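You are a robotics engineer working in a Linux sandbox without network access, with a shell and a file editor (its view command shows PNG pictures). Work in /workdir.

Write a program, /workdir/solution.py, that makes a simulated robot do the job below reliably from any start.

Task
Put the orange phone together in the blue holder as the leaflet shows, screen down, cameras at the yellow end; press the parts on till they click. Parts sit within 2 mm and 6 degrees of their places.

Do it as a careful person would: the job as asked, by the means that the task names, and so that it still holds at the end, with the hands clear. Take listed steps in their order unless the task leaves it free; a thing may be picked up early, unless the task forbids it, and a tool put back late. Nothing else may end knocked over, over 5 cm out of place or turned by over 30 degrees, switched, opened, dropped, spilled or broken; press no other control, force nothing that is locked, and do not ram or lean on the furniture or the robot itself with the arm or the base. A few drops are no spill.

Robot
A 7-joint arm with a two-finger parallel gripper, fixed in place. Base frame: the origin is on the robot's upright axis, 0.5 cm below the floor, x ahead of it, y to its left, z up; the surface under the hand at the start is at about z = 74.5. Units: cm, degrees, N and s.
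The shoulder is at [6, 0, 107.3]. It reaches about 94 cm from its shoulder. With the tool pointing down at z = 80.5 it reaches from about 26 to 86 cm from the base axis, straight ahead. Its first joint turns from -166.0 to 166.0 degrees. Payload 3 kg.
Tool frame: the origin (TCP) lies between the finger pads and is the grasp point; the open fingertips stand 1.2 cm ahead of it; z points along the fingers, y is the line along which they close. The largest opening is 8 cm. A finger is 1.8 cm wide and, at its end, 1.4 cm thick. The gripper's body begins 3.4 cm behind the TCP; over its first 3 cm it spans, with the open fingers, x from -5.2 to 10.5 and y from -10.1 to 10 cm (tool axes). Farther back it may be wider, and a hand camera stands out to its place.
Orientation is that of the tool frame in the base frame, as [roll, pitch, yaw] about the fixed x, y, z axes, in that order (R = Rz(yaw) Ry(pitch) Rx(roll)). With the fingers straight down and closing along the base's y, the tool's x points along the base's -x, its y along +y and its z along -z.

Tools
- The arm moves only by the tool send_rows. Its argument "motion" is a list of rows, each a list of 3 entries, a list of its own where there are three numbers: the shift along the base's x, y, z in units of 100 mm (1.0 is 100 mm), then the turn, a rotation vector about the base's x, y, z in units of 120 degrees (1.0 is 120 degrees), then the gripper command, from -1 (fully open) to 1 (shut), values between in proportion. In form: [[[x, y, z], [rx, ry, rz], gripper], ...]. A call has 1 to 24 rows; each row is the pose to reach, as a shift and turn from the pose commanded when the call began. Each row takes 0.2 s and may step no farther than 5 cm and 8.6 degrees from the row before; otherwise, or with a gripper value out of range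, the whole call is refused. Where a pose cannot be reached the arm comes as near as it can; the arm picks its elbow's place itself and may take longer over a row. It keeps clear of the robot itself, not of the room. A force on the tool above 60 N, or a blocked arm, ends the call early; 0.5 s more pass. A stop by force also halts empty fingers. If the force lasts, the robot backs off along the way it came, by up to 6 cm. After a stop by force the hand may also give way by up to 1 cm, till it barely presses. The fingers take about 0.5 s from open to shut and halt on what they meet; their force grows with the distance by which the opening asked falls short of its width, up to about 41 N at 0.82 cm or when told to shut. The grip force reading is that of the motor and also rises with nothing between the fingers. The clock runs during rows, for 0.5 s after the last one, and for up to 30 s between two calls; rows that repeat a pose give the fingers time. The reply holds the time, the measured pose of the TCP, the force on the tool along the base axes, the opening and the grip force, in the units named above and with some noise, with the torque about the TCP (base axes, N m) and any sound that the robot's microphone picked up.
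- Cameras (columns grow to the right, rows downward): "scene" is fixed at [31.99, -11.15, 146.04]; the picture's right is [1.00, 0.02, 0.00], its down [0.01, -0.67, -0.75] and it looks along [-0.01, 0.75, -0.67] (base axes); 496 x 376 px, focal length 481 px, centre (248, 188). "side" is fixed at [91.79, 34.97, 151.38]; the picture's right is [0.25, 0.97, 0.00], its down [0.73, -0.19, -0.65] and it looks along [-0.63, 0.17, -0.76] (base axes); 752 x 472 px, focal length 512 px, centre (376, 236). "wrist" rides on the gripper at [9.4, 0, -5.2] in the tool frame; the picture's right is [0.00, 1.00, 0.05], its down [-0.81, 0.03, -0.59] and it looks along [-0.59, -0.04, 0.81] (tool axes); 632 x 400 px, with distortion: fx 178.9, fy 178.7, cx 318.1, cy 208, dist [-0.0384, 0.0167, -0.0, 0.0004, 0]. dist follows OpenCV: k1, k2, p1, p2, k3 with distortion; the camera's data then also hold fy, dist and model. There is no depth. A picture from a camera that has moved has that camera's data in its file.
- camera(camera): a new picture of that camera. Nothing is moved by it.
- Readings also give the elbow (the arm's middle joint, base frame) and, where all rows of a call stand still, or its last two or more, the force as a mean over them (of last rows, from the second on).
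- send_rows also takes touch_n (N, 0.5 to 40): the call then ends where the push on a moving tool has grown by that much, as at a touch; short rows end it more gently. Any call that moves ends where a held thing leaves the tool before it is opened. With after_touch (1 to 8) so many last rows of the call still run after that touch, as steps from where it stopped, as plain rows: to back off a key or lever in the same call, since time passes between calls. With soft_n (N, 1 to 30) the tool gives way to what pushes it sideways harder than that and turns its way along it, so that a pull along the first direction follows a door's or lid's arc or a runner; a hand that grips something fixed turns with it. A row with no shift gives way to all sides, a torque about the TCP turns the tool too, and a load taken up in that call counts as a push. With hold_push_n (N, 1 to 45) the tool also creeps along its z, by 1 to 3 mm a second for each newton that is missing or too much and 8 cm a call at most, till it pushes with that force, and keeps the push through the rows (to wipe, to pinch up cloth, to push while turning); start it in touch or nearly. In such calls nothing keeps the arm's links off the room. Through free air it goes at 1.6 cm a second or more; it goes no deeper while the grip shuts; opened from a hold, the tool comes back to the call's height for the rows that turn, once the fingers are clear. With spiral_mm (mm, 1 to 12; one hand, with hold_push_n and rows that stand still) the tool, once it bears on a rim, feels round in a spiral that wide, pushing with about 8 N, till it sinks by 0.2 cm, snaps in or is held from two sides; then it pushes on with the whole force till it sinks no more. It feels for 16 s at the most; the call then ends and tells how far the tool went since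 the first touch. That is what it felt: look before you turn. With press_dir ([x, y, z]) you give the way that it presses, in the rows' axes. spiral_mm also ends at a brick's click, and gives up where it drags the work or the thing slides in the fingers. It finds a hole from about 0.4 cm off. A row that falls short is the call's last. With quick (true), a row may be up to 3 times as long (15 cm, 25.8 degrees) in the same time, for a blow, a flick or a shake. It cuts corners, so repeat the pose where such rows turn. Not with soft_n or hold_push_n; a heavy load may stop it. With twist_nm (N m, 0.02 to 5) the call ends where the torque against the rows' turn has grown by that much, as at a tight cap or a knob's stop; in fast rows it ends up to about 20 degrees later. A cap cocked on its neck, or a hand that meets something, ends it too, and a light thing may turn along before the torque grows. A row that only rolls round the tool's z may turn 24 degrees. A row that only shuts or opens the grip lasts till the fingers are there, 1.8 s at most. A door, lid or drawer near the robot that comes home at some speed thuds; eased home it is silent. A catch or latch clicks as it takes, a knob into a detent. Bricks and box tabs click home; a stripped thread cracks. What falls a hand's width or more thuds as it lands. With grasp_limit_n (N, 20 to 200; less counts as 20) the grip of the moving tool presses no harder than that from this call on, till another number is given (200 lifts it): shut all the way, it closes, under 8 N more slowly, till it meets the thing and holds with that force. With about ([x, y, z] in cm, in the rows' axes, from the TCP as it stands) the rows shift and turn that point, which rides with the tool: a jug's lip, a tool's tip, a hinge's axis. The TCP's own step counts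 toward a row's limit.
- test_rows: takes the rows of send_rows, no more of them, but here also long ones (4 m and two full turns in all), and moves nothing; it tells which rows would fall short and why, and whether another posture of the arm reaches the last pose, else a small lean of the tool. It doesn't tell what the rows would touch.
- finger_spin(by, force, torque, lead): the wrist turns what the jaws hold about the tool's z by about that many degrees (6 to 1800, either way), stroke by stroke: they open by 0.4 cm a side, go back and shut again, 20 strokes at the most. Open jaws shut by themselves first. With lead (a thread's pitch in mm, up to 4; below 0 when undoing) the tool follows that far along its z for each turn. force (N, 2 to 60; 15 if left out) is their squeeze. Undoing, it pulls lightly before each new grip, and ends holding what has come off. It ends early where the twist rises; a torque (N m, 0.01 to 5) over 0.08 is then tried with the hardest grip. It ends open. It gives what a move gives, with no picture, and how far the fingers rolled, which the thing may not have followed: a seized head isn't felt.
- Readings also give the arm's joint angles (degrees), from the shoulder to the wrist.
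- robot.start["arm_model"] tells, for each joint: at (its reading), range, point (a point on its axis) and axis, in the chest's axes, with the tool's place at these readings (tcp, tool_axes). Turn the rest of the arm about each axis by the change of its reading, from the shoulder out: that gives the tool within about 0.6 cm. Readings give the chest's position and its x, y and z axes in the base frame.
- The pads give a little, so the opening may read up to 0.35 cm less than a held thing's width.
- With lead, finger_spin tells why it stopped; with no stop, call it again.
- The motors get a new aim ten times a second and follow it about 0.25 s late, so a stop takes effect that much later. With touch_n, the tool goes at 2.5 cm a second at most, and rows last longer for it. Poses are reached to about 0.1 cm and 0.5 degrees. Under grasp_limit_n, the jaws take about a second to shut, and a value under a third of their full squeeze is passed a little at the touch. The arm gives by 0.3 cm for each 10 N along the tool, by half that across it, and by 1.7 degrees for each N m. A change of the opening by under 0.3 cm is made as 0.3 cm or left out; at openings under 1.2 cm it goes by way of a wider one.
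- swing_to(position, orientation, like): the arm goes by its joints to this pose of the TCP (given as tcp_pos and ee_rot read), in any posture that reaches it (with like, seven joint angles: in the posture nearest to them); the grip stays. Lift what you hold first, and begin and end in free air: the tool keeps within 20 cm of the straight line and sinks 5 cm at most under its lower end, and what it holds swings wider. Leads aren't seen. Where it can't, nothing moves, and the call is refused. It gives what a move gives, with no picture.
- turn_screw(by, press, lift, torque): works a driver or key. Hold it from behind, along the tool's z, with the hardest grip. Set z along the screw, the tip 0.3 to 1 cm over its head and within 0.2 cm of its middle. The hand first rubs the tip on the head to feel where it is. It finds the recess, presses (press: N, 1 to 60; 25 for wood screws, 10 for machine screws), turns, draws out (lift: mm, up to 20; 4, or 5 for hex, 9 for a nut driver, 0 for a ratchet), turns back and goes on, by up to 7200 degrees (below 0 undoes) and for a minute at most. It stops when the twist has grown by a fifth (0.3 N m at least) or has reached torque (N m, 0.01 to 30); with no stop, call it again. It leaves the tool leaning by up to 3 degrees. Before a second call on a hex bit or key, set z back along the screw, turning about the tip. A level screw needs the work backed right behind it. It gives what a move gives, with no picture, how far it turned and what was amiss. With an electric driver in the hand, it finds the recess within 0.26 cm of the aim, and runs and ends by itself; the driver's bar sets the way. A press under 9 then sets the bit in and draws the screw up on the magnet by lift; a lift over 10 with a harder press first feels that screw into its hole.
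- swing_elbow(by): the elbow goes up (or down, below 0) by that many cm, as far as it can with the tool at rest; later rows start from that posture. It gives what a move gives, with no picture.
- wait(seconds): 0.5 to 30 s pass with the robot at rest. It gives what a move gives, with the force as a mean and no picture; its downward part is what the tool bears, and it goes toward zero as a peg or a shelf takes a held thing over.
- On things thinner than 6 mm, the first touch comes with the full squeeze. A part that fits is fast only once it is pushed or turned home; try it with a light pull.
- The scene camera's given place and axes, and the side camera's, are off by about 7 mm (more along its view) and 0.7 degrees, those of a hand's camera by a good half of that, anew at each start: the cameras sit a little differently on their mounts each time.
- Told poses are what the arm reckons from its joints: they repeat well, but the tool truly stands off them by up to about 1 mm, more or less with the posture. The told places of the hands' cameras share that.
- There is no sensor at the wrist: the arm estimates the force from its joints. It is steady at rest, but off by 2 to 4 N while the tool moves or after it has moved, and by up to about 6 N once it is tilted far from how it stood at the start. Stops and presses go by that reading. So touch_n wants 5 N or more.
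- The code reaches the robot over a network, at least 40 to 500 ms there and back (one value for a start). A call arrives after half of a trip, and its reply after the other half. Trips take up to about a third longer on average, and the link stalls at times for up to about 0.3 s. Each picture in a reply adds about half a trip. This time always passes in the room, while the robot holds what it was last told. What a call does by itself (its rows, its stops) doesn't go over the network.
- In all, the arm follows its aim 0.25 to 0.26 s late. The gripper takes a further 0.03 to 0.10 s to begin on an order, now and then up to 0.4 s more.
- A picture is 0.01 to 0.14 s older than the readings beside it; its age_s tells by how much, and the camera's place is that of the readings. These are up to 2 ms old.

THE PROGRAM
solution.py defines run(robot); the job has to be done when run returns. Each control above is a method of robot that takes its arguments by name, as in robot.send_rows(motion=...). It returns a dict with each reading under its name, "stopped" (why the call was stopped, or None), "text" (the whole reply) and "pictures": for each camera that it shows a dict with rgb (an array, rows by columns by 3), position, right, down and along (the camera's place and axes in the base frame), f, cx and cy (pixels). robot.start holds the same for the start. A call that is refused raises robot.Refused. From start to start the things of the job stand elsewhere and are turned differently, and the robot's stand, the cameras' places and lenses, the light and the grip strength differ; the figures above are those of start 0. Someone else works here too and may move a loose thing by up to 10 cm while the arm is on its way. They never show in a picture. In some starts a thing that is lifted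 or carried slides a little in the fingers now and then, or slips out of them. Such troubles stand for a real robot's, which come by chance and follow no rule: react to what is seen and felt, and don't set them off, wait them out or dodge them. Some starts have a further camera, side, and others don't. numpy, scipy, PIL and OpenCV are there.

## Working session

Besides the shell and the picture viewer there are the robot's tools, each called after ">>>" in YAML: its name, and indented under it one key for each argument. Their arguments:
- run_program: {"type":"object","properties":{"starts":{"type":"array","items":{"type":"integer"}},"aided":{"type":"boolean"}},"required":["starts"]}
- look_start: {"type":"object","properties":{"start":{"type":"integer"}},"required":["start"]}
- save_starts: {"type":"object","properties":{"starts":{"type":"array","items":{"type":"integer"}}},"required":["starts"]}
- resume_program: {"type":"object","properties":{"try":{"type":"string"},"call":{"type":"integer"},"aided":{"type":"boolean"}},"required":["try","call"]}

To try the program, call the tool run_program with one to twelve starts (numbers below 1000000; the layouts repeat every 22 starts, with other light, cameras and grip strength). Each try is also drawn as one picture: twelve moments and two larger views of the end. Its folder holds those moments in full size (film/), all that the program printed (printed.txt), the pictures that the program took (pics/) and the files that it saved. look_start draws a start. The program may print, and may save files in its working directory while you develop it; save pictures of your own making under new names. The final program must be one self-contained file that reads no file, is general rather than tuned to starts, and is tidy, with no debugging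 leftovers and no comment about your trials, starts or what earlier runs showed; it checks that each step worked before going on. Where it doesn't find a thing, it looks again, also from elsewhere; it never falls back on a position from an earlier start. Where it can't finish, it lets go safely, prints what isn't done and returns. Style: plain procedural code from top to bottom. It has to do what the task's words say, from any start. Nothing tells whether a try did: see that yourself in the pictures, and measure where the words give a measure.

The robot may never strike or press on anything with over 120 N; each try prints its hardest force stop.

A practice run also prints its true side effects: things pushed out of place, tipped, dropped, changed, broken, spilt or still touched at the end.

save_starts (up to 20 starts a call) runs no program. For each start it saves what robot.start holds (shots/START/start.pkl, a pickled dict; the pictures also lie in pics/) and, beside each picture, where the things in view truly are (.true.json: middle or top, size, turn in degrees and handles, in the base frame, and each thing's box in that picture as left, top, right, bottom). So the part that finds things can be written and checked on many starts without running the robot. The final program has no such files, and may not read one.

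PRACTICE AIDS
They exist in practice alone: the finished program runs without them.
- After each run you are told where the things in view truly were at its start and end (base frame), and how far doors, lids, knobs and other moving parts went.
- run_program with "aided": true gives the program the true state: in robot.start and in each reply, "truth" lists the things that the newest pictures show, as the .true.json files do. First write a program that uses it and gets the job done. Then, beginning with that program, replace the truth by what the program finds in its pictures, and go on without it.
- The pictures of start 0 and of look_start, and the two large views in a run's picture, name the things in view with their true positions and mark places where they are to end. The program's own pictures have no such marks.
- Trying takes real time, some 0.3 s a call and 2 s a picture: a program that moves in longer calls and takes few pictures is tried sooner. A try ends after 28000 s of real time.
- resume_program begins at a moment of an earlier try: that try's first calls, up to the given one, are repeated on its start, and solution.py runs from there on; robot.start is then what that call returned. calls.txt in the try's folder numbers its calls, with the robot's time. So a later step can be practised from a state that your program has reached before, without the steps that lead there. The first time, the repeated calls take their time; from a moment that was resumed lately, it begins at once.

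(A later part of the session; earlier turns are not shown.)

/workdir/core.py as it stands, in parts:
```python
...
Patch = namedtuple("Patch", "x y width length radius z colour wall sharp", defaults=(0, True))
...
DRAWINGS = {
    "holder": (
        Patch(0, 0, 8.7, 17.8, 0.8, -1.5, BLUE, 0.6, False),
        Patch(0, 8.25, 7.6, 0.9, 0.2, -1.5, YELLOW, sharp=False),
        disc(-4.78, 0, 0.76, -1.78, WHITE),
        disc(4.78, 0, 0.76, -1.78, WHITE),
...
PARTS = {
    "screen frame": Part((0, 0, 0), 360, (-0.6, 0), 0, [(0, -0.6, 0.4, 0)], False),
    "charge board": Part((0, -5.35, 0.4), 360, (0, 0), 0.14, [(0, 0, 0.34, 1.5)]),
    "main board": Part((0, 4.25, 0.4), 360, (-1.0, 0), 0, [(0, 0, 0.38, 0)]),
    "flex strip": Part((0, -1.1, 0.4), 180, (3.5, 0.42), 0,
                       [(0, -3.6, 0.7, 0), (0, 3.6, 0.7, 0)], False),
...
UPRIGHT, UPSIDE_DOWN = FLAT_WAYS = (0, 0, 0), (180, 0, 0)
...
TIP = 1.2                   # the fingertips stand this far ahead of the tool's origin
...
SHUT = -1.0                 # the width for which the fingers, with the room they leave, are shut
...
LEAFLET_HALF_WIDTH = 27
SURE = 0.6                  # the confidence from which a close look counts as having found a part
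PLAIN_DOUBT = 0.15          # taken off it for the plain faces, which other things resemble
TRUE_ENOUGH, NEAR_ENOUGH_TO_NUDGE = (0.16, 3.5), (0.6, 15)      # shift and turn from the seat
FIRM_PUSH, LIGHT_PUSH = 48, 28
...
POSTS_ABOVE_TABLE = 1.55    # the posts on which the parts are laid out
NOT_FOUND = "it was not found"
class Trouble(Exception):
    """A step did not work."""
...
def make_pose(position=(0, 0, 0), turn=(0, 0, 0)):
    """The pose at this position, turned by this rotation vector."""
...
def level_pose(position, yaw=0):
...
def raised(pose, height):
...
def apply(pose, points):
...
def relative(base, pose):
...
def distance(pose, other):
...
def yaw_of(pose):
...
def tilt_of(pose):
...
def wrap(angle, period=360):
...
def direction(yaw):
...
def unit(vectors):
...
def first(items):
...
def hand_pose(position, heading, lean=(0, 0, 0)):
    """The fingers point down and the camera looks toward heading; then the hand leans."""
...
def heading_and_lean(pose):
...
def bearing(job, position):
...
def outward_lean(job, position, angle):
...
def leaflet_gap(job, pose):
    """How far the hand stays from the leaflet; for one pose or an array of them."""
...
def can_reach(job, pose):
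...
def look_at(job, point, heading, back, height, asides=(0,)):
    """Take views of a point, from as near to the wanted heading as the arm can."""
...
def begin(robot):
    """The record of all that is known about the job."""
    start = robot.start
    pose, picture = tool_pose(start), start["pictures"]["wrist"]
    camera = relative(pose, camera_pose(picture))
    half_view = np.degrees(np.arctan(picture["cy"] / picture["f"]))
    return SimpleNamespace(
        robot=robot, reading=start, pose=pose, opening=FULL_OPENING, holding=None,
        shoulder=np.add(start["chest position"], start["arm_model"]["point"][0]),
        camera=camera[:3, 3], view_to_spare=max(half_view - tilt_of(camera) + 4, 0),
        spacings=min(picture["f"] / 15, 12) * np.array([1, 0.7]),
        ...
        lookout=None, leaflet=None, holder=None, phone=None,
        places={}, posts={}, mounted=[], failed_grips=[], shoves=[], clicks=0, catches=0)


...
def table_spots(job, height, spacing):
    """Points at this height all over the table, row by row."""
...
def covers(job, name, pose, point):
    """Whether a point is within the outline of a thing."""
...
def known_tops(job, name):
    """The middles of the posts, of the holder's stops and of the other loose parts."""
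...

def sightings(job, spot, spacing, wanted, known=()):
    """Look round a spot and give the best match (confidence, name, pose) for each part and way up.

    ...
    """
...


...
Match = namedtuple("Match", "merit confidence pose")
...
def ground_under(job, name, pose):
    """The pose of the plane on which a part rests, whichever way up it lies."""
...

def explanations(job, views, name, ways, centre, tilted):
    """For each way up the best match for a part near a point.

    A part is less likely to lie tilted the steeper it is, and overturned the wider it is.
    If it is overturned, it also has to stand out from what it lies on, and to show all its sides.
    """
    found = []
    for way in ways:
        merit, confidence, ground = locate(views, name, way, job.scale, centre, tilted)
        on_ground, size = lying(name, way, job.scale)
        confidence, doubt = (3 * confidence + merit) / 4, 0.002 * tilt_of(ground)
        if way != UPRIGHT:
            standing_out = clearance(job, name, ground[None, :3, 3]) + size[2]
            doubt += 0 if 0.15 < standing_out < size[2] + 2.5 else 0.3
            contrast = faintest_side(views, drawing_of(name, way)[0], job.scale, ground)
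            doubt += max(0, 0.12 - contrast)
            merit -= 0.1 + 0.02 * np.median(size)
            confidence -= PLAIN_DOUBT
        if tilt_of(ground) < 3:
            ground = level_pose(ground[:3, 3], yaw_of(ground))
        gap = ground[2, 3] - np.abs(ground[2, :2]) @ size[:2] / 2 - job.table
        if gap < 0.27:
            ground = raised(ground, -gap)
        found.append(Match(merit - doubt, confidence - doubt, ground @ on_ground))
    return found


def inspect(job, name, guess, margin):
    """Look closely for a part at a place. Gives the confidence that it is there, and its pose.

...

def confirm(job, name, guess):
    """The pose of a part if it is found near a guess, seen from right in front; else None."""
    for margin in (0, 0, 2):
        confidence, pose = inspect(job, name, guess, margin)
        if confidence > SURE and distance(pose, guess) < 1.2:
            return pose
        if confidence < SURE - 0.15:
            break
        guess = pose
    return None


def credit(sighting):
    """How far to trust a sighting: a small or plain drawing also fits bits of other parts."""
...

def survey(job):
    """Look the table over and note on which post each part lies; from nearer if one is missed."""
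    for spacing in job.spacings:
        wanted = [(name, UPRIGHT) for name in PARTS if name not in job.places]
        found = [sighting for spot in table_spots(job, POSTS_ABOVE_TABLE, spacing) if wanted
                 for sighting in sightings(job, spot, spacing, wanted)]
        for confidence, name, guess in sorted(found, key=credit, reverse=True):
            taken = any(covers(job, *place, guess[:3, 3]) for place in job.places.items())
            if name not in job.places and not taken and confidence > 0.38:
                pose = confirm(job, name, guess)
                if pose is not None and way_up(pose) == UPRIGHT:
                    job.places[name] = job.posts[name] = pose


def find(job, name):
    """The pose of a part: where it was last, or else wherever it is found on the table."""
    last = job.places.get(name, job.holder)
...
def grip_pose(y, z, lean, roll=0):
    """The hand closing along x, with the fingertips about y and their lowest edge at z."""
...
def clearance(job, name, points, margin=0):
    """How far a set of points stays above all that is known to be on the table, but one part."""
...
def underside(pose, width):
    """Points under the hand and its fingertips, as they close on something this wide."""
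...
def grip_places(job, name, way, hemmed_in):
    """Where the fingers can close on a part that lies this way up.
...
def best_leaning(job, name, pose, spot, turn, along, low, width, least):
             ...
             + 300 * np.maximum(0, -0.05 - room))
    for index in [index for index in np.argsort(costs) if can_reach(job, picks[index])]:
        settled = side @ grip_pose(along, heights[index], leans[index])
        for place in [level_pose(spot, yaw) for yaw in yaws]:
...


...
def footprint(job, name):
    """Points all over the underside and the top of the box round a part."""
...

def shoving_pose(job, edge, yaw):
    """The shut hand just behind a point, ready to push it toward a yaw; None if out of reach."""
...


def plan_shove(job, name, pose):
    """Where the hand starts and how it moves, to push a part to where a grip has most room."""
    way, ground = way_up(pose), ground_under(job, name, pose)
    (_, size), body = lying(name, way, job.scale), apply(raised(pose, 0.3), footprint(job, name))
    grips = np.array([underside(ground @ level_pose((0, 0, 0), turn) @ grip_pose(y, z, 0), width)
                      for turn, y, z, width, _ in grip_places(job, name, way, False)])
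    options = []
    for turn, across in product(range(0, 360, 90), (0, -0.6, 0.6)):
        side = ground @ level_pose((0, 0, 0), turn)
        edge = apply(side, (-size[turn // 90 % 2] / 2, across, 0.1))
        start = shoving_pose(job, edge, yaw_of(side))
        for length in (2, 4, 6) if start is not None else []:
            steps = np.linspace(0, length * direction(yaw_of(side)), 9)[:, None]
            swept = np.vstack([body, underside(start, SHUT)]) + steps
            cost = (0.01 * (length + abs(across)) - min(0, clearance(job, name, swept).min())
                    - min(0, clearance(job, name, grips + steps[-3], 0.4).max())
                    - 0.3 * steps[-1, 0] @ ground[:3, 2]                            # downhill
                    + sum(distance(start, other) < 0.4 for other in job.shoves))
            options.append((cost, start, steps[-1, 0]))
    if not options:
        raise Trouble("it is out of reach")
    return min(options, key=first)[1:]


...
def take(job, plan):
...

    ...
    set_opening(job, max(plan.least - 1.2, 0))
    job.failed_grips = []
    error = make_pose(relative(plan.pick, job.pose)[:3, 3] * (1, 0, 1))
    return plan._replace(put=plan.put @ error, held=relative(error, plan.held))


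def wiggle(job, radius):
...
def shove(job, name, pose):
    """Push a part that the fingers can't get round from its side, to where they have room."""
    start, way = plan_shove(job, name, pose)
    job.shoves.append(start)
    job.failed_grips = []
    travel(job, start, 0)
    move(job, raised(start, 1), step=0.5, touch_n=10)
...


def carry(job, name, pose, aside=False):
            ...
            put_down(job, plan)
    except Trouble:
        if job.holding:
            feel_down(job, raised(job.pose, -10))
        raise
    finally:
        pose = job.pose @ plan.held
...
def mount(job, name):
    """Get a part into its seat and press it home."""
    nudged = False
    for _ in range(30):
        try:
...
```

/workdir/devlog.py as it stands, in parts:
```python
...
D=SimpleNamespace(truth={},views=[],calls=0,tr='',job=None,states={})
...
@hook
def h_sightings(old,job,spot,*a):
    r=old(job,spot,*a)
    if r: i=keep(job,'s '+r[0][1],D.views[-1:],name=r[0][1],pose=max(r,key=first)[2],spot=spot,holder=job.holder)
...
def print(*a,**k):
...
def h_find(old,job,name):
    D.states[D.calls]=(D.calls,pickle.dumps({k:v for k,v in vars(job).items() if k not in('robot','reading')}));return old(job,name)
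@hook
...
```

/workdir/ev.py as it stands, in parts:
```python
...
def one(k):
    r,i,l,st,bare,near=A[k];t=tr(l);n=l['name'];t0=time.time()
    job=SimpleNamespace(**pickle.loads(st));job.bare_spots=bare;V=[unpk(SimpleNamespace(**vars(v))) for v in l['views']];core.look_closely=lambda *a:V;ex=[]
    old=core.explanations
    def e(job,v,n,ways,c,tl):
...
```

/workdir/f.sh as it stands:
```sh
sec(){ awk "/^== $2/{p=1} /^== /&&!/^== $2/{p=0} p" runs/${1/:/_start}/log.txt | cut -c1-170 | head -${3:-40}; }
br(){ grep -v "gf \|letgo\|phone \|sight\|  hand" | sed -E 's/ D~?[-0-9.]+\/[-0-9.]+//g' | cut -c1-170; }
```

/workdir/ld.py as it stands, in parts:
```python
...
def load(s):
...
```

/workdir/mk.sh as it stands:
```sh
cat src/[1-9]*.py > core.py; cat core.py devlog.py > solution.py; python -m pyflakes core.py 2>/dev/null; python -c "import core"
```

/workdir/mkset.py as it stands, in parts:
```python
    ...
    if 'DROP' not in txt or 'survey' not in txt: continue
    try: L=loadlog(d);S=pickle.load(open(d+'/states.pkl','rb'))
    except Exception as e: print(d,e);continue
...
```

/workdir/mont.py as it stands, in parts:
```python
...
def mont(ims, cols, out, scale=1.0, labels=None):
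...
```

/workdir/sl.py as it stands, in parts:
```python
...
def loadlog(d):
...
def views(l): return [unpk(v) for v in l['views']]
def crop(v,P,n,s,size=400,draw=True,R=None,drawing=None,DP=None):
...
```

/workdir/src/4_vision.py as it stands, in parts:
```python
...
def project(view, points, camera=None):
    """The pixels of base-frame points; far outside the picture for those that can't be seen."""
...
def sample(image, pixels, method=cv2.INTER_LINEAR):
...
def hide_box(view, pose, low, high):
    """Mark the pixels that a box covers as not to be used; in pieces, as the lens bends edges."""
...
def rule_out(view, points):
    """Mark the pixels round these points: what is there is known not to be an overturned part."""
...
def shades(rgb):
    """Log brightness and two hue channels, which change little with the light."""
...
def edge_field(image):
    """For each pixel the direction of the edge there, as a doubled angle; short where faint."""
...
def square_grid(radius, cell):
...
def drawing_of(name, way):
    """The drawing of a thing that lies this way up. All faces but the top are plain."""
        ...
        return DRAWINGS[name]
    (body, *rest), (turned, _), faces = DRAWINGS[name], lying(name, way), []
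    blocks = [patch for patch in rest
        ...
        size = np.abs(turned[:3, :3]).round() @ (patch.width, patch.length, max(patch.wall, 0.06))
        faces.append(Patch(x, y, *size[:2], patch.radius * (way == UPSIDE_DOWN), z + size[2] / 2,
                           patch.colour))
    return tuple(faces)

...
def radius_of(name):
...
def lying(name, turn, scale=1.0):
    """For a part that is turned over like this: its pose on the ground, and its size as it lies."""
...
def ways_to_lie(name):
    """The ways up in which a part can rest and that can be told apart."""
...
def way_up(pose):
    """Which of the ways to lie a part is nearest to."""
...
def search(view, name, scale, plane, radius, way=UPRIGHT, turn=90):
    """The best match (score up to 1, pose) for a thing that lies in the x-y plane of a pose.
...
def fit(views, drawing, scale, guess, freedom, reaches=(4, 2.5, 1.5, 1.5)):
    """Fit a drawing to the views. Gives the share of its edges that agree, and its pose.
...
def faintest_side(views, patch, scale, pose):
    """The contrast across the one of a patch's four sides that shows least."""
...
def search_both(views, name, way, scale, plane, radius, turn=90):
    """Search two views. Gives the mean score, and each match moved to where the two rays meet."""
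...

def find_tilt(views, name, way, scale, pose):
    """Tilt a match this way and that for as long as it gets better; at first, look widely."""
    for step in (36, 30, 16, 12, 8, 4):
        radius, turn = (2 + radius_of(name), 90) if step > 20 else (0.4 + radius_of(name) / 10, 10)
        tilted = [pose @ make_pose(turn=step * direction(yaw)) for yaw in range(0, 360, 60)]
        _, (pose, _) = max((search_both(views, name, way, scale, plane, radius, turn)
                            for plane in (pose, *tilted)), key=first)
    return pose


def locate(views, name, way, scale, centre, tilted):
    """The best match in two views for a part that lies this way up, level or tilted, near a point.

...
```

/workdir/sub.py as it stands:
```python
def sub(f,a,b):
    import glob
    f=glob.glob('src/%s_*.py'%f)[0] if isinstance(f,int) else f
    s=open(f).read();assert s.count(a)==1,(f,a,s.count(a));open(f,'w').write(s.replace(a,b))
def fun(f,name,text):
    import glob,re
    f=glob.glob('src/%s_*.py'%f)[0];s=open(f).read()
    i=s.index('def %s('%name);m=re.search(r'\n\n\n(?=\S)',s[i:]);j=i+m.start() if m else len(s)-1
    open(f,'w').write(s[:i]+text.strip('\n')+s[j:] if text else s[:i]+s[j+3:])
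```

```bash
cd /workdir && python - <<'E'
from sub import *
fun(4,'find_tilt','''
def find_tilt(views, name, way, scale, pose):
    """Tilt a match this way and that for as long as it gets better; at first, look widely."""
    for steps in ((36, 85), (25,), (16,), (12,), (8,), (4,)):
        scope = (2 + radius_of(name), 90) if steps[0] > 20 else (0.4 + radius_of(name) / 10, 10)
        tilted = [pose @ make_pose(turn=step * direction(yaw))
                  for step in steps for yaw in range(0, 360, 60 if step < 60 else 30)]
        _, (pose, _) = max((search_both(views, name, way, scale, plane, *scope)
                            for plane in (pose, *tilted) if plane is pose or faces(plane, views)),
                           key=first)
    return pose
''')
sub(4,'''def find_tilt(''','''def faces(plane, views):
    """Whether all views see the upper side of a plane."""
    return all(unit(relative(plane, view.pose)[:3, 3])[2] > 0.2 for view in views)


def find_tilt(''')
sub(4,"(turned, _), faces = DRAWINGS[name], lying(name, way), []","(turned, _), tops = DRAWINGS[name], lying(name, way), []")
sub(4,'''        faces.append(Patch(x, y, *size[:2], patch.radius * (way == UPSIDE_DOWN), z + size[2] / 2,
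                           patch.colour))
    return tuple(faces)''','''        tops.append(Patch(x, y, *size[:2], patch.radius * (way == UPSIDE_DOWN), z + size[2] / 2,
                          patch.colour))
    return tuple(tops)''')
sub(7,"            confidence -= PLAIN_DOUBT\n","            confidence -= 0 if was_bare(job, ground[:3, 3], 0.5 + 0.9 * size[2]) else PLAIN_DOUBT\n")
sub(6,'''def sightings(''','''def was_bare(job, point, radius):
    """Whether nothing was to be seen within radius of a point when the table was looked over."""
    spots = job.bare_spots[job.bare_spots[:, 2] > radius]
    return (np.linalg.norm(spots[:, :2] - point[:2], axis=1) < 0.2).any()


def sightings(''')
E
sh mk.sh; time python ev.py a
```

```text
Counter({(np.True_, 'ok'): 101, (np.False_, 'none'): 54, (np.True_, 'none'): 11, (np.True_, 'weak'): 7, (np.True_, 'near'): 6, (np.False_, 'ok'): 6, (np.False_, 'FALSE'): 6, (np.True_, 'FALSE'): 2, (np.False_, 'weak'): 1}) mean 3.6 s
3006 50 charge b T0 none c0.48 d6.3 z-0.7 t90 
3007 66 flex str T22 near c0.66 d0.4 z0.2 t0 
3007 67 flex str T22 near c0.63 d0.2 z-0.1 t0 
3007 77 earpiece T180 none c0.58 d2.9 z0.3 t41 
3007 101 memory m T180 none c0.37 d2.9 z0.8 t101 
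3007 108 memory m T180 none c0.57 d3.4 z0.9 t90 
3007 231 vibratio T180 weak c0.59 d0.1 z-0.1 t180 
3007 232 vibratio T180 weak c0.57 d0.1 z-0.1 t180 
3007 263 vibratio T180 none c0.39 d2.9 z-0.2 t90 
3007 320 vibratio T180 weak c0.58 d0.1 z-0.0 t180 
3007 361 vibratio far FALSE c0.64 d33.2 z2.7 t0 U0.78/0.64 D0.32/0.29 x0.37/0.34 y0.37/0.34 U~0.59/0.46 D~0.49/0.47
3007 613 vibratio far FALSE c0.64 d33.9 z0.4 t45 U0.70/0.48 D0.01/-0.02 x0.17/0.15 y0.22/0.19 U~0.95/0.64 D~0.01/-0.01
3007 673 lens cov T180 FALSE c0.61 d2.4 z2.2 t90 U0.21/0.29 D0.61/0.75 x0.52/0.51 y0.62/0.61 U~0.22/0.29 D~0.68/0.82
3010 530 back she T13 none c0.42 d0.0 z-0.3 t4 
3010 548 lens cov T90 none c0.44 d0.1 z-0.2 t8 
3010 586 lens cov far FALSE c0.62 d20.3 z0.0 t90 U0.03/0.13 D0.13/0.12 x0.63/0.62 y0.18/0.24 U~-0.03/0.10 D~0.31/0.30
3010 804 lens cov T161 FALSE c0.62 d4.7 z0.5 t90 U0.13/0.19 D0.46/0.45 x0.63/0.62 y0.43/0.42 U~-0.01/0.05 D~0.64/0.63
3011 39 screen f T0 none c0.35 d3.1 z-0.1 t0 
3012 46 charge b T22 none c0.55 d5.9 z3.6 t90 
3012 75 flex str T14 weak c0.59 d0.6 z-0.3 t0 
3012 88 earpiece far FALSE c0.64 d6.9 z3.9 t90 U0.31/0.35 D0.42/0.39 x0.48/0.45 y0.67/0.64 U~0.35/0.45 D~0.42/0.39
3012 126 large ca T180 near c0.83 d0.5 z0.4 t90 
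3012 258 back she T8 none c0.48 d2.5 z-1.0 t0 
3013 48 charge b far FALSE c0.62 d3.7 z1.7 t90 U0.33/0.40 D0.35/0.34 x0.51/0.62 U~0.14/0.22 D~-0.17/-0.18
3013 78 flex str T83 none c0.28 d3.0 z0.1 t0 
3013 80 flex str T83 weak c0.48 d0.2 z-0.1 t90 
3014 39 screen f T10 near c0.64 d0.6 z-0.5 t4 
3014 67 flex str T11 near c0.64 d0.2 z-0.5 t176 
3014 68 flex str T11 near c0.72 d0.2 z0.5 t0 
3014 152 vibratio T180 weak c0.59 d0.0 z0.0 t168 
3014 156 vibratio T90 weak c0.59 d0.2 z0.0 t90 
3014 350 lens cov far FALSE c0.74 d8.8 z5.5 t90 U0.26/0.28 D0.24/0.23 x0.46/0.46 y0.74/0.74 U~0.02/0.07 D~0.18/0.18
real	5m49.208s
user	11m26.803s
sys	0m4.709s
```

```bash
cd /workdir && cat > evs.py <<'E'
from sl import *
A={(a[0][4:],a[1]):a for a in pickle.load(open('set.pkl','rb'))};R={(r[0][4:],r[1]):r for r in pickle.load(open('ev_%s.pkl'%sys.argv[1],'rb'))}
ims=[];lab=[]
for k in sys.argv[2:]:
    a,b=k.split(':');l=A[a,int(b)][2];r=R[a,int(b)];v=views(l)[0]
    ims.append(crop(v,r[9],l['name'],l['scale'],315,R=max(3.5,radius_of(l['name'])*1.4)));lab.append(k+' '+l['name'][:8])
mont(ims,4,'v/a.png',1,lab)
E
python evs.py a 3007:361 3007:613 3012:88 3013:48 3014:350 3010:586 3010:530 3011:39 3012:258 3006:50 3012:46 3007:231 3014:152 3013:80 3007:66 3010:548
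```

```text
(no output)
```

View /workdir/v/a.png

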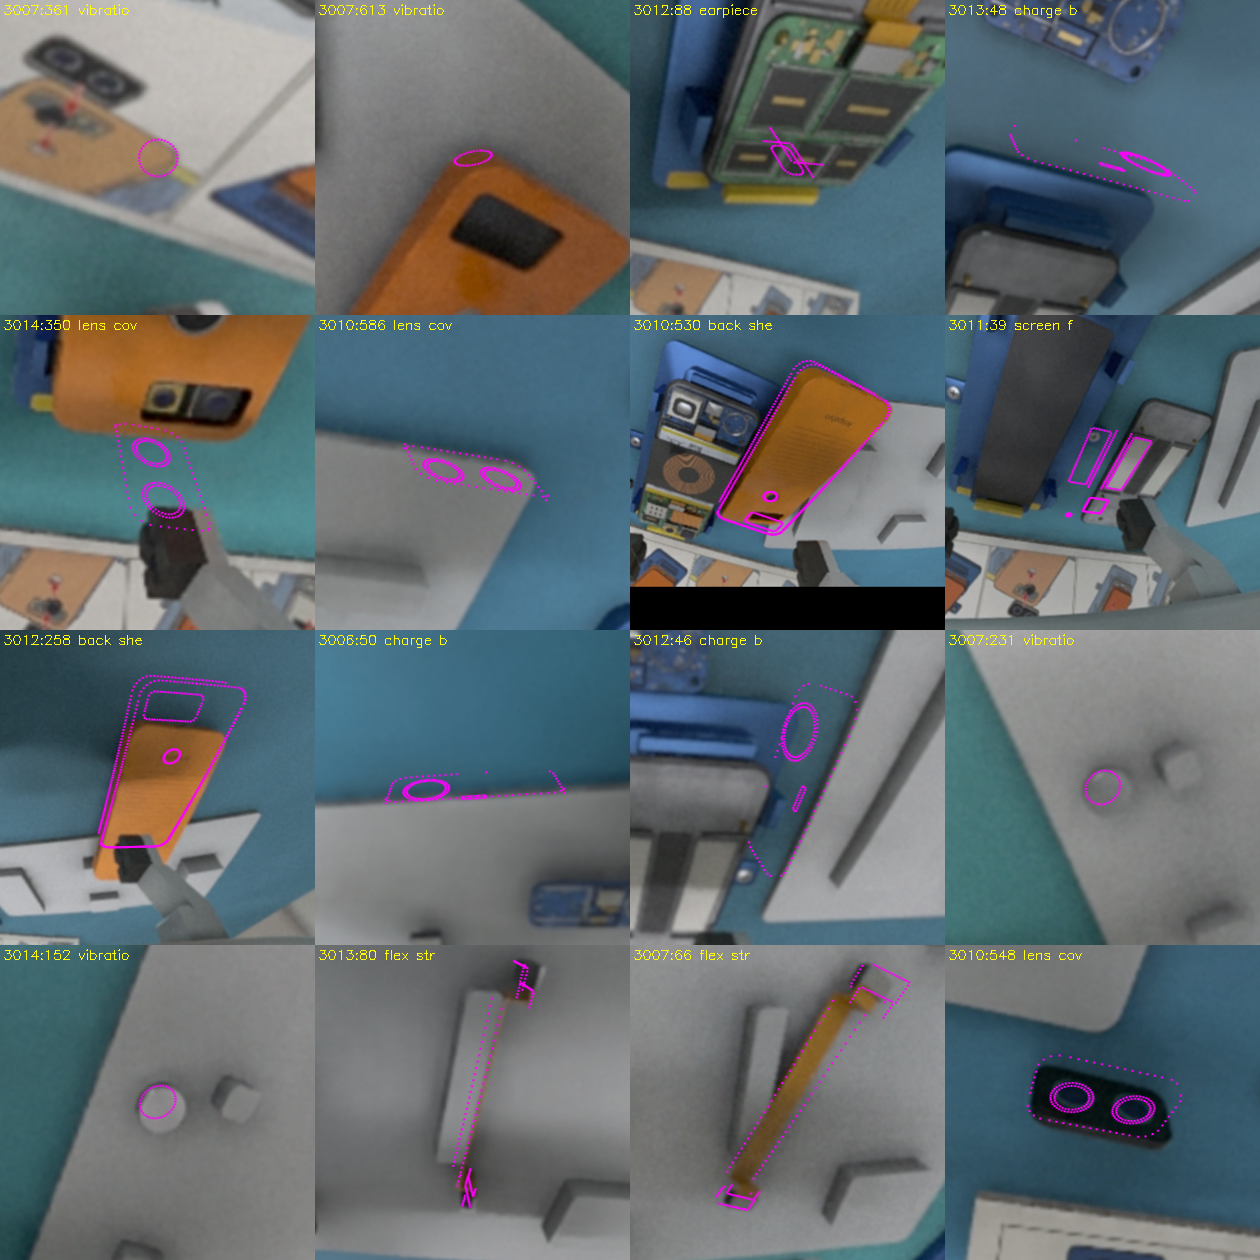

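```bash
cd /workdir && python - <<'E'
from sub import *
fun(6,'was_bare','''
def look_over(job, spot, spacing):
    """A view of the table round a spot, if in reach; from nearer if the spots are nearer together."""
    views = look_at(job, spot, yaw_of(job.holder) + 90, 0.75 * spacing, 1.33 * spacing)
    size = job.scale * np.array([3.6, 7.6, 0])
    for view in views:
        hide_box(view, job.holder, -size - (0, 0, 1.5), size + (0, 0, 0.5))
        hide_box(view, job.leaflet, (-LEAFLET_HALF_WIDTH, 1, -1), (LEAFLET_HALF_WIDTH, 10, -1))
    return views


def note_bare_spots(job, view, spot, spacing):
    """Note the points round a spot at which nothing is to be seen, each with the room it has."""
    grid = square_grid(0.85 * spacing, 0.2) + (*spot[:2], job.table + 0.6)
    pixels = project(view, grid)
    edges = np.linalg.norm(edge_field(shades(sample(view.image, pixels))), axis=0)
    bare = (edges < 0.3) & (sample(view.clear, pixels) > 0.99)
    room = ndimage.distance_transform_edt(np.pad(bare[1:-1, 1:-1], 1), 0.2)
    job.bare_spots = np.vstack([job.bare_spots, np.dstack([grid[..., :2], room])[bare]])


def was_bare(job, point, radius):
    """Whether nothing was to be seen within radius of a point when the table was looked over."""
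    x, y, room = job.bare_spots.T
    return ((np.hypot(x - point[0], y - point[1]) < 0.2) & (room > radius)).any()
''')
fun(6,'sightings','''
def sightings(job, view, spot, spacing, wanted):
    """The best match (confidence, name, pose) round a spot for each wanted part and way up."""
    found = []
    for name, way in wanted:
        score, pose = search(view, name, job.scale, level_pose(spot), 0.85 * spacing, way)
        share, pose = fit([view], drawing_of(name, way), job.scale, pose, (0.3, 0.3, 0.1, 1, 1, 6))
        found.append(((2 * score + share) / 3 - plain_doubt(job, name, way, pose), name,
                      pose @ lying(name, way, job.scale)[0]))
    return found
''')
sub(6,'def sightings(','''def plain_doubt(job, name, way, ground):
    """How far to doubt a match with a plain face, as other things look much the same.

    Where the table was bare, nothing else can be; and a part seldom stands tall on an edge.
    """
    if way == UPRIGHT:
        return 0
    height = lying(name, way, job.scale)[1][2]
    is_new = was_bare(job, ground[:3, 3], 0.5 + 0.9 * height)
    return PLAIN_DOUBT * (not is_new) + 0.06 * max(0, height - 1.3)


def sightings(''')
sub(6,'''        places={}, posts={}, mounted=[], failed_grips=[], shoves=[], clicks=0, catches=0)''',
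'''        places={}, posts={}, bare_spots=np.zeros((0, 3)),
        failed_grips=[], failed_places=[], shoves=[], mounted=[], clicks=0, catches=0)''')
fun(7,'explanations','''
def explanations(job, views, name, ways, centre, tilted):
    """For each way up the best match for a part near a point.

    A part is less likely to lie tilted the steeper it is, overturned the wider it is, and at a
    place the more often the fingers have failed there. If it is overturned, it also has to rest
    on something and stand out from that, and to show all its sides.
    """
    found = []
    for way in ways:
        merit, confidence, ground = locate(views, name, way, job.scale, centre, tilted)
        on_ground, size = lying(name, way, job.scale)
        failures = sum(distance(ground @ on_ground, place) < 1 for place in job.failed_places)
        confidence = (3 * confidence + merit) / 4 - plain_doubt(job, name, way, ground)
        doubt = 0.002 * tilt_of(ground) + 0.03 * failures
        if way != UPRIGHT:
            floating = clearance(job, name, ground[None, :3, 3])
            contrast = faintest_side(views, drawing_of(name, way)[0], job.scale, ground)
            doubt += (0.3 * (floating + size[2] < 0.15) + 0.15 * max(0, floating - 1)
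                      + max(0, 0.12 - contrast))
            merit -= 0.1 + 0.02 * np.median(size)
        if tilt_of(ground) < 3:
            ground = level_pose(ground[:3, 3], yaw_of(ground))
        gap = ground[2, 3] - np.abs(ground[2, :2]) @ size[:2] / 2 - job.table
        if gap < 0.27:
            ground = raised(ground, -gap)
        found.append(Match(merit - doubt, confidence - doubt, ground @ on_ground))
    return found
''')
fun(7,'confirm','''
def confirm(job, name, guess):
    """Follow up a guess until the part is seen from right in front; give a confidence and a pose."""
    best = 0, guess
    for margin in (0, 0, 2):
        confidence, pose = inspect(job, name, guess, margin)
        if distance(pose, guess) < 1.2:
            best = max(best, (confidence, pose), key=first)
        if first(best) > SURE or confidence < LIKELY:
            break
        guess = pose
    return best
''')
fun(7,'survey','''
def survey(job):
    """Look the table over and note on which post each part lies; from nearer if one is missed."""
    for spacing in job.spacings:
        wanted, found = [(name, UPRIGHT) for name in PARTS if name not in job.places], []
        for spot in table_spots(job, POSTS_ABOVE_TABLE, spacing) if wanted else []:
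            for view in look_over(job, spot, spacing):
                note_bare_spots(job, view, spot, spacing)
                found += sightings(job, view, spot, spacing, wanted)
        for confidence, name, guess in sorted(found, key=credit, reverse=True):
            taken = any(covers(job, *place, guess[:3, 3]) for place in job.places.items())
            if name not in job.places and not taken and confidence > 0.38:
                confidence, pose = confirm(job, name, guess)
                if confidence > SURE and way_up(pose) == UPRIGHT:
                    job.places[name] = job.posts[name] = pose
''')
fun(7,'find','''
def search_table(job, name, last, spacing):
    """Look for a part at its last place, then ever farther from it, on the phone and the table.

    Gives the first sure match, or else the best one: a confidence and a pose.
    """
    def promise(match):
        confidence, pose = match
        return confidence - distance(pose, last) / 100

    spots = table_spots(job, POSTS_ABOVE_TABLE / 2, spacing)
    near, top = np.append(last[:2, 3], spots[0, 2]), PARTS[name].seat[2] + 0.3
    guesses = [(1, last)] + [(0.5, job.phone @ make_pose((0, y, top))) for y in (-4.5, 0, 4.5)]
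    wanted, tried, matches = [(name, way) for way in ways_to_lie(name)], [], []
    for spot in [near, *sorted(spots, key=lambda spot: np.linalg.norm(spot - near)), near]:
        if guesses:
            tried.append(max(guesses, key=promise)[1])
            matches.append(confirm(job, name, tried[-1]))
            if first(matches[-1]) > SURE:
                return matches[-1]
        for view in look_over(job, spot, spacing):
            rule_out(view, known_tops(job, name) + [pose[:3, 3] for pose in tried])
            seen = sightings(job, view, spot, spacing, wanted)
            guesses += [(confidence, pose) for confidence, _, pose in seen if confidence > 0.42]
        guesses = [guess for guess in guesses if all(distance(guess[1], t) > 1 for t in tried)]
    return max(matches, key=promise)


def find(job, name):
    """The pose of a part, wherever it has got to."""
    for spacing in job.spacings:
        confidence, pose = search_table(job, name, job.places.get(name, job.holder), spacing)
        if confidence > LIKELY:
            return pose
    raise Trouble(NOT_FOUND)
''')
sub(2,'''SURE = 0.6                  # the confidence from which a close look counts as having found a part
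''','''SURE = 0.6                  # the confidence from which a close look counts as having found a part
LIKELY = 0.45               # the same where nothing better is to be seen
''')
sub(7,'''    start, way = plan_shove(job, name, pose)
    job.shoves.append(start)
    job.failed_grips = []
''','''    job.failed_grips = []
    job.failed_places.append(pose)
    start, way = plan_shove(job, name, pose)
    job.shoves.append(start)
''')
sub(7,'''    except Trouble:
        if job.holding:
''','''    except Trouble:
        if job.failed_grips:
            job.failed_places.append(pose)
        if job.holding:
''')
sub(7,'''    nudged = False
    for _ in range(30):''','''    nudged, job.failed_places = False, []
    for _ in range(30):''')
sub('devlog.py','''def h_sightings(old,job,spot,*a):
    r=old(job,spot,*a)''','''def h_sightings(old,job,view,spot,*a):
    r=old(job,view,spot,*a)''')
s=open('devlog.py').read().replace("if k not in('robot','reading')}));return old(job,name)","if k not in('robot','reading','bare_spots')}));return old(job,name)").replace("if k not in('robot','reading')}))","if k not in('robot','reading','bare_spots')}));D.states['bare']=np.float16(job.bare_spots[job.bare_spots[:,2]>.7])");open('devlog.py','w').write(s)
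sub('ev.py','job.bare_spots=bare;','job.bare_spots=bare;job.failed_places=[];')
E
sh mk.sh; . ./f.sh; sec 065:3008 "main" 400 | br | cut -c1-150 | head -50
```

```text
== main board call 299 t 583.2
  loc 58  U1.22/0.88 U~1.23/0.89 (45.55 54.16 75.29) -13.1 tilt 0   T[45.5, 54.2] -13/0 z[75.4, 75.7]
  take 312 off -0.0 -0.3 0.1 open 4.94/5.07 lean 0 wrist 23
  ** 319 main board: DROP 10/15
  loc 60  U0.08/0.17 U~0.05/0.16 (42.25 67.97 75.70) 110.7 tilt 157   T[43.0, 60.1] -45/8 z[73.7, 74.8]
  loc 62  U1.03/0.77 U~1.27/0.91 (43.09 60.06 74.04) -44.8 tilt 8   T[43.0, 60.1] -45/8 z[73.7, 74.8]
  take 344 off -3.0 -0.9 1.7 open 2.99/4.13 lean 8 wrist -103
  ** 348 main board: it is not in the fingers
  loc 64  U1.02/0.75 U~1.24/0.89 (43.67 60.47 74.03) -47.9 tilt 8   T[43.6, 60.5] -48/8 z[73.7, 74.8]
  take 373 off 0.3 0.1 11.9 open 4.50/4.13 lean 11 wrist -105
  ** 377 main board: the fingers met something beside it
  loc 66  U1.04/0.79 U~1.22/0.88 (43.73 60.48 74.11) -48.9 tilt 11   T[43.6, 60.5] -48/8 z[73.7, 74.8]
  take 401 off 0.5 -0.2 14.2 open 4.50/4.13 lean 12 wrist -106
  ** 405 main board: the fingers met something beside it
  loc 68  U1.11/0.79 U~1.28/0.91 (43.67 60.49 74.02) -47.9 tilt 8   T[43.6, 60.5] -48/8 z[73.7, 74.8]
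  SHOVE 419 (43.67 60.49 74.02) -47.9 -> (45.16 61.82 74.02) -47.9  -1/1:41.5 -1/-1:-6.3 2/-1:-22.4 -2/-1:-19.6 0/-2:-19.1 -1/-0:42.0
  loc 70  U1.06/0.79 U~1.22/0.88 (43.73 60.51 74.10) -49.0 tilt 11   T[43.6, 60.5] -48/8 z[73.7, 74.8]
  loc 71  U1.09/0.79 U~1.22/0.88 (43.74 60.49 74.13) -49.2 tilt 11   T[43.6, 60.5] -48/8 z[73.7, 74.8]
  take 443 off -0.2 0.6 13.7 open 4.48/4.13 lean 12 wrist -106
  ** 447 main board: the fingers met something beside it
  loc 73  U1.04/0.76 U~1.27/0.91 (43.69 60.51 74.06) -48.3 tilt 9   T[43.6, 60.5] -48/8 z[73.7, 74.8]
  take 471 off -0.6 -0.6 11.2 open 4.48/4.13 lean 11 wrist -105
  ** 475 main board: the fingers met something beside it
  loc 75  U1.01/0.77 U~1.23/0.89 (43.77 60.53 74.11) -49.4 tilt 11   T[43.6, 60.5] -48/8 z[73.7, 74.8]
  take 499 off 1.5 -0.4 13.7 open 4.48/4.13 lean 13 wrist -107
  ** 503 main board: the fingers met something beside it
  loc 77  U1.08/0.78 U~1.28/0.91 (43.70 60.56 74.03) -48.1 tilt 8   T[43.7, 60.6] -48/8 z[73.7, 74.8]
  SHOVE 517 (43.70 60.56 74.03) -48.1 -> (45.20 61.88 74.03) -48.1  -0/1:41.8 0/-0:-7.0 3/-0:-22.4 -1/-1:-20.2 -0/-0:-20.3 -1/-1:41.8
  loc 79  U1.11/0.79 U~1.22/0.89 (43.77 60.58 74.10) -49.2 tilt 11   T[43.7, 60.6] -48/8 z[73.7, 74.8]
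  loc 80  U1.08/0.79 U~1.22/0.89 (43.80 60.59 74.11) -49.5 tilt 11   T[43.7, 60.6] -48/8 z[73.7, 74.8]
  take 541 off -0.3 0.5 16.0 open 4.50/4.13 lean 13 wrist -107
  ** 545 main board: the fingers met something beside it
  loc 82  U1.06/0.79 U~1.23/0.89 (43.84 60.61 74.12) -49.4 tilt 11   T[43.7, 60.6] -48/8 z[73.7, 74.8]
  take 569 off -0.5 0.0 11.6 open 4.50/4.13 lean 13 wrist -106
  ** 573 main board: the fingers met something beside it
  loc 84  U1.07/0.79 U~1.27/0.91 (43.78 60.60 74.03) -47.6 tilt 8   T[43.7, 60.6] -48/8 z[73.7, 74.8]
  take 597 off 0.3 1.0 17.7 open 4.50/4.13 lean 14 wrist -105
  ** 601 main board: the fingers met something beside it
  loc 86  U1.14/0.80 U~1.27/0.90 (43.78 60.60 74.03) -47.5 tilt 8   T[43.7, 60.6] -48/8 z[73.7, 74.8]
  SHOVE 615 (43.78 60.60 74.03) -47.5 -> (45.26 61.95 74.03) -47.5  -1/1:46.1 0/-0:-2.9 -2/-2:-18.9 -1/-0:-14.0 -1/-2:-14.3 -0/-0:45.7
  loc 88  U1.12/0.80 U~1.21/0.88 (43.83 60.62 74.11) -48.8 tilt 11   T[43.7, 60.6] -48/8 z[73.7, 74.8]
  loc 89  U1.12/0.81 U~1.21/0.87 (43.84 60.62 74.12) -49.1 tilt 11   T[43.7, 60.6] -48/8 z[73.7, 74.8]
  take 639 off 0.6 -0.2 13.9 open 4.48/4.13 lean 14 wrist -106
  ** 643 main board: the fingers met something beside it
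  loc 91  U1.04/0.77 U~1.26/0.90 (43.82 60.65 74.05) -47.3 tilt 8   T[43.8, 60.7] -47/8 z[73.7, 74.8]
  take 667 off 0.2 -0.1 16.2 open 4.48/4.13 lean 13 wrist -105
  ** 671 main board: the fingers met something beside it
  loc 93  U1.06/0.79 U~1.21/0.88 (43.90 60.69 74.13) -48.7 tilt 11   T[43.8, 60.7] -47/8 z[73.7, 74.8]
  take 693 off -1.7 -1.2 1.2 open 2.93/4.13 lean 17 wrist -105
    ! 694 ['stopped in row 2: the held thing left the tool; the commande'] (44.25 59.60 75.53) 133.8
```

```bash
cd /workdir && . ./f.sh; sec 065:3010 "earpiece" 400 | br | cut -c1-130 | sed -n '4,24p'; cat > t61.py <<'E'
from sl import *
T=[]
for a in sys.argv[1:]:
    r,i=a.rsplit(':',1);L=loadlog(r);l=L[int(i)]
    for v in views(l)[:2]:
        im=np.clip(v.image,0,255).astype(np.uint8);im=cv2.resize(im,(632,400));cv2.putText(im,r+' '+l['name'],(5,15),0,.5,(255,0,0));T.append(im)
cv2.imwrite('v/a.png',np.vstack([np.hstack(T[i:i+2]) for i in range(0,len(T),2)])[...,::-1])
E
python t61.py 065:3008:68 065:3010:100
```

```text
  ** 517 earpiece: DROP 27/29
  loc 77  U0.66/0.47 x0.49/0.45 y0.53/0.50 U~0.84/0.53 (35.36 72.39 75.14) -33.8 tilt 41   T[34.3, 65.7] -36/0 z[73.9, 74.3]
  loc 78  U0.57/0.46 x0.49/0.46 y0.49/0.46 U~0.52/0.40 (32.91 74.93 75.21) -35.5 tilt 0   T[34.3, 65.7] -36/0 z[73.9, 74.3]
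  loc 79  U0.67/0.50 x0.31/0.28 y0.46/0.43 U~0.59/0.46 (32.82 75.06 75.26) -35.5 tilt 0   T[34.3, 65.7] -36/0 z[73.9, 74.3]
  loc 81  U1.54/1.04 x0.40/0.37 y0.66/0.63 (34.29 65.70 73.84) -35.8 tilt 0   T[34.3, 65.7] -36/0 z[73.9, 74.3]
  take 555 off 0.0 -0.4 30.5 open 1.90/1.55 lean 21 wrist -12
  ** 559 earpiece: the fingers met something beside it
  loc 83  U1.59/1.09 x-0.02/-0.06 y0.69/0.66 (34.27 65.69 73.84) -35.6 tilt 0   T[34.3, 65.7] -36/0 z[73.9, 74.3]
  take 584 off -0.3 -0.1 21.0 open 2.08/1.76 lean 27 wrist 123
  ** 588 earpiece: the fingers met something beside it
  loc 85  U1.56/1.06 x0.42/0.39 y0.62/0.59 (34.29 65.71 73.84) -35.6 tilt 0   T[34.3, 65.7] -36/0 z[73.9, 74.3]
  take 616 off -0.1 -0.3 20.3 open 2.14/1.81 lean 26 wrist 138
  ** 620 earpiece: the fingers met something beside it
  loc 87  U1.56/1.05 x0.53/0.50 y0.67/0.63 (34.27 65.68 73.84) -35.5 tilt 0   T[34.3, 65.7] -36/0 z[73.9, 74.3]
  SHOVE 635 (34.27 65.68 73.84) -35.5 -> (34.27 65.68 73.84) -35.5  1/-1:15.6 3/-1:-4.0 3/-1:-4.1 0/1:15.2
  loc 89  U1.57/1.07 x0.05/0.02 y0.70/0.67 (34.27 65.71 73.84) -35.7 tilt 0   T[34.3, 65.7] -36/0 z[73.9, 74.3]
  take 655 off -0.9 -0.5 30.1 open 1.86/1.55 lean 21 wrist -12
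  ** 659 earpiece: the fingers met something beside it
  loc 91  U1.49/1.01 x0.10/0.07 y0.68/0.65 (34.29 65.70 73.84) -35.4 tilt 0   T[34.3, 65.7] -36/0 z[73.9, 74.3]
  take 684 off 0.2 -1.2 18.8 open 2.21/1.81 lean 26 wrist 138
  ** 688 earpiece: the fingers met something beside it
```

View /workdir/v/a.png

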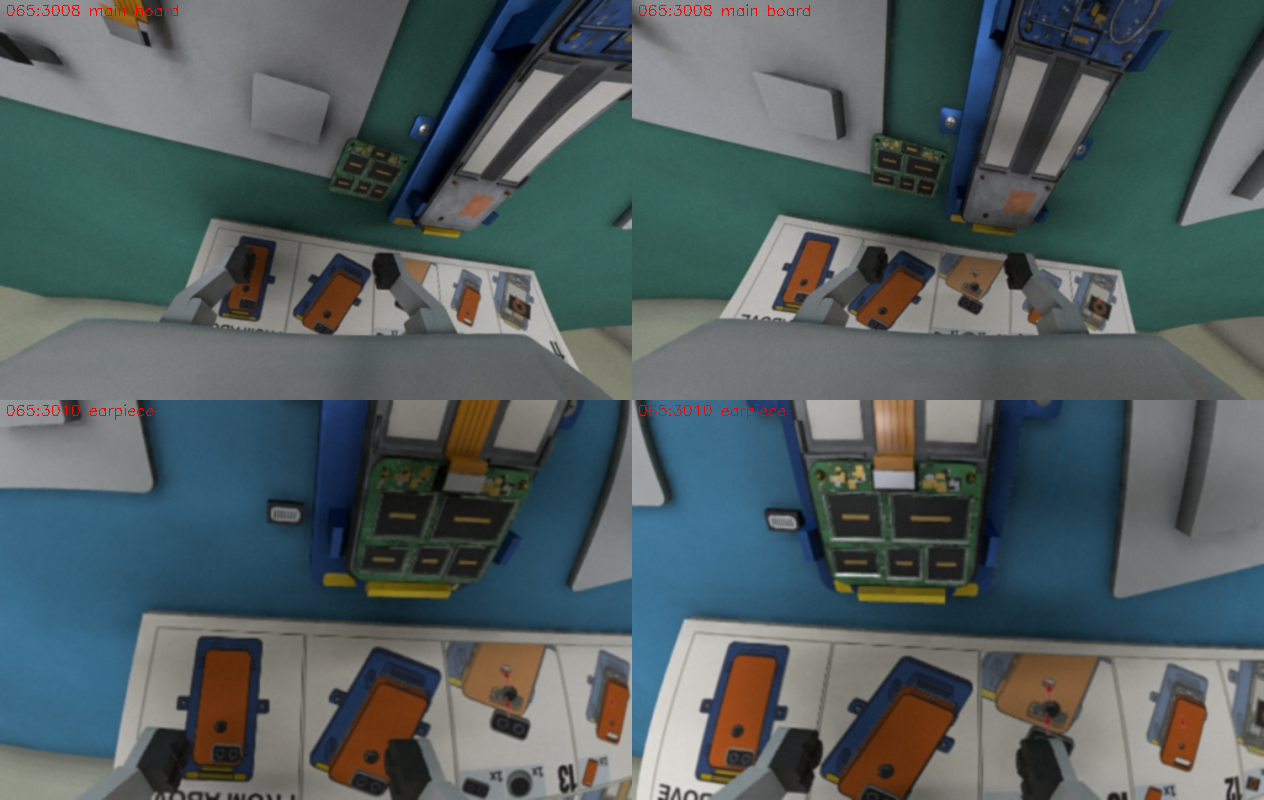

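```bash
cd /workdir && python - <<'E'
from sub import *
fun(7,'shoving_pose','''
def shoving_pose(job, edge, yaw, turn):
    """The shut hand just behind a point, ready to push it toward a yaw; None if out of reach.

    It pushes with the sides of both fingers or, with a quarter turn, with the back of one.
    """
    outward = bearing(job, edge)
    for angle in range(0, 31, 5):
        pose = hand_pose((0, 0, 0), outward + wrap(yaw + turn - outward, 180),
                         outward_lean(job, edge, angle))
        pose[:3, 3] = edge - (1.9 if turn else 1.4) * direction(yaw) - TIP * pose[:3, 2]
        pose = raised(pose, edge[2] - underside(pose, SHUT)[:, 2].min())
        if can_reach(job, pose):
            return pose
    return None


def room_to_grip(job, name, pose):
    """How much room the best of the upright grips on a part would have."""
    ground, rooms = ground_under(job, name, pose), []
    for turn, y, z, width, _ in grip_places(job, name, way_up(pose), False):
        pick = level_pose(ground[:3, 3], yaw_of(ground) + turn) @ grip_pose(y, z, 0)
        rooms.append(min(clearance(job, name, underside(pick, width), 0.4),
                         (leaflet_gap(job, pick) - 1) / 4))
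    return max(rooms)
''')
fun(7,'plan_shove','''
def plan_shove(job, name, pose):
    """Where the hand starts and how it moves, to push a part to where a grip has most room."""
    ground, body = ground_under(job, name, pose), apply(raised(pose, 0.3), footprint(job, name))
    centre, normal, options = ground[:3, 3], ground[:3, 2], []
    for thing, side, length in product((ground, job.holder), range(0, 360, 90), (2, 4, 7, 11)):
        yaw = yaw_of(thing) + side
        way, rear = length * direction(yaw), ((body - centre) @ direction(yaw)).min()
        outcome = (0.01 * length - 0.3 * unit(way) @ normal                         # downhill
                   - min(0, room_to_grip(job, name, make_pose(way - unit(way)) @ pose))
                   + 0.5 * sum(unit(way) @ unit(other) > 0.9 for other in job.shoves))
        for across, turn in product((0, -0.6, 0.6), (0, 90)):
            edge = rear * direction(yaw) + across * direction(yaw + 90)
            edge[2] = 0.1 - edge @ normal / normal[2]
            start = shoving_pose(job, centre + edge, yaw, turn)
            if start is not None and can_reach(job, make_pose(way) @ start):
                swept = np.vstack([body, underside(start, SHUT)]) + np.linspace(0, way, 12)[:, None]
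                in_the_way = -min(0, clearance(job, name, swept).min())
                options.append((outcome + in_the_way + 0.01 * abs(across), start, way))
    if not options:
        raise Trouble("it is out of reach")
    return min(options, key=first)[1:]
''')
sub(7,"    job.shoves.append(start)\n","    job.shoves.append(way)\n")
sub(7,"    nudged, job.failed_places = False, []\n","    nudged, job.failed_places, job.shoves = False, [], []\n")
sub(7,'''    for index in [index for index in np.argsort(costs) if can_reach(job, picks[index])]:
''','''    for index in np.argsort(costs):
        if room[index] < -0.5 * (1 + len(job.shoves)) or not can_reach(job, picks[index]):
            continue
''')
E
sh mk.sh; cat > t64.py <<'E'
from sl import *
import time
for a in sys.argv[1:]:
    r,i=a.rsplit(':',1);l=loadlog(r)[int(i)];n=l['name'];S=pickle.load(open('runs/'+r.replace(':','_start')+'/states.pkl','rb'))
    job=SimpleNamespace(**pickle.loads(S[n][1]));job.shoves=[];H=job.holder
    print(a,n,relative(H,l['pose'])[:3,3].round(1),round(yaw_of(relative(H,l['pose']))),'room %.2f'%room_to_grip(job,n,l['pose']))
    for k in range(4):
        t=time.time();s,w=plan_shove(job,n,l['pose']);job.shoves.append(w)
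        print('  start',relative(H,s)[:3,3].round(1),'head %.0f lean %.0f'%(wrap(heading_and_lean(s)[0]-yaw_of(H)-90),tilt_of(s)),'way',(w@H[:3,:3]).round(1)[:2],'room %.2f'%room_to_grip(job,n,make_pose(w-unit(w))@l['pose']),'%.1fs'%(time.time()-t))
E
python t64.py 065:3008:68 065:3010:87; grep -B1 SHOVE runs/065*/log.txt | grep loc | grep -v 3008 | cut -c15-18,28-38 | tr '\n' ' '
```

```text
065:3008:68 main board [ 7.1  3.7 -1.7] -9 room -0.43
  start [ 7.1  7.3 -0.4] head 0 lean 10 way [-0. -4.] room 0.19 1.1s
  start [ 7.7 -0.2 -0.2] head 0 lean 0 way [0. 4.] room -0.30 1.1s
  start [ 7.1  7.3 -0.4] head 0 lean 10 way [-0. -4.] room 0.19 1.1s
  start [ 7.7 -0.2 -0.2] head 0 lean 0 way [0. 4.] room -0.30 1.1s
065:3010:87 earpiece [ 5.6  5.  -2.3] -3 room -0.83
  start [ 6.3  6.7 -0.8] head -3 lean 10 way [-0.1 -2. ] room -0.71 0.7s
  start [ 6.2  3.1 -1. ] head 0 lean 0 way [0. 2.] room -1.04 0.6s
  start [ 6.3  6.7 -0.8] head -3 lean 10 way [-0.1 -2. ] room -0.71 0.7s
  start [ 6.2  3.1 -1. ] head 0 lean 0 way [0. 2.] room -1.04 0.7s
3007  loc 317   3007  loc 463   3007  loc 529   3007  loc 549   3007  loc 567   3007  loc 593   3007  loc 610   3010  loc 87  U 3010  loc 95  U 3010  loc 103   3010  loc 111   3010  loc 119   3010  loc 127   3010  loc 135   3010  loc 342   3010  loc 854   
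```

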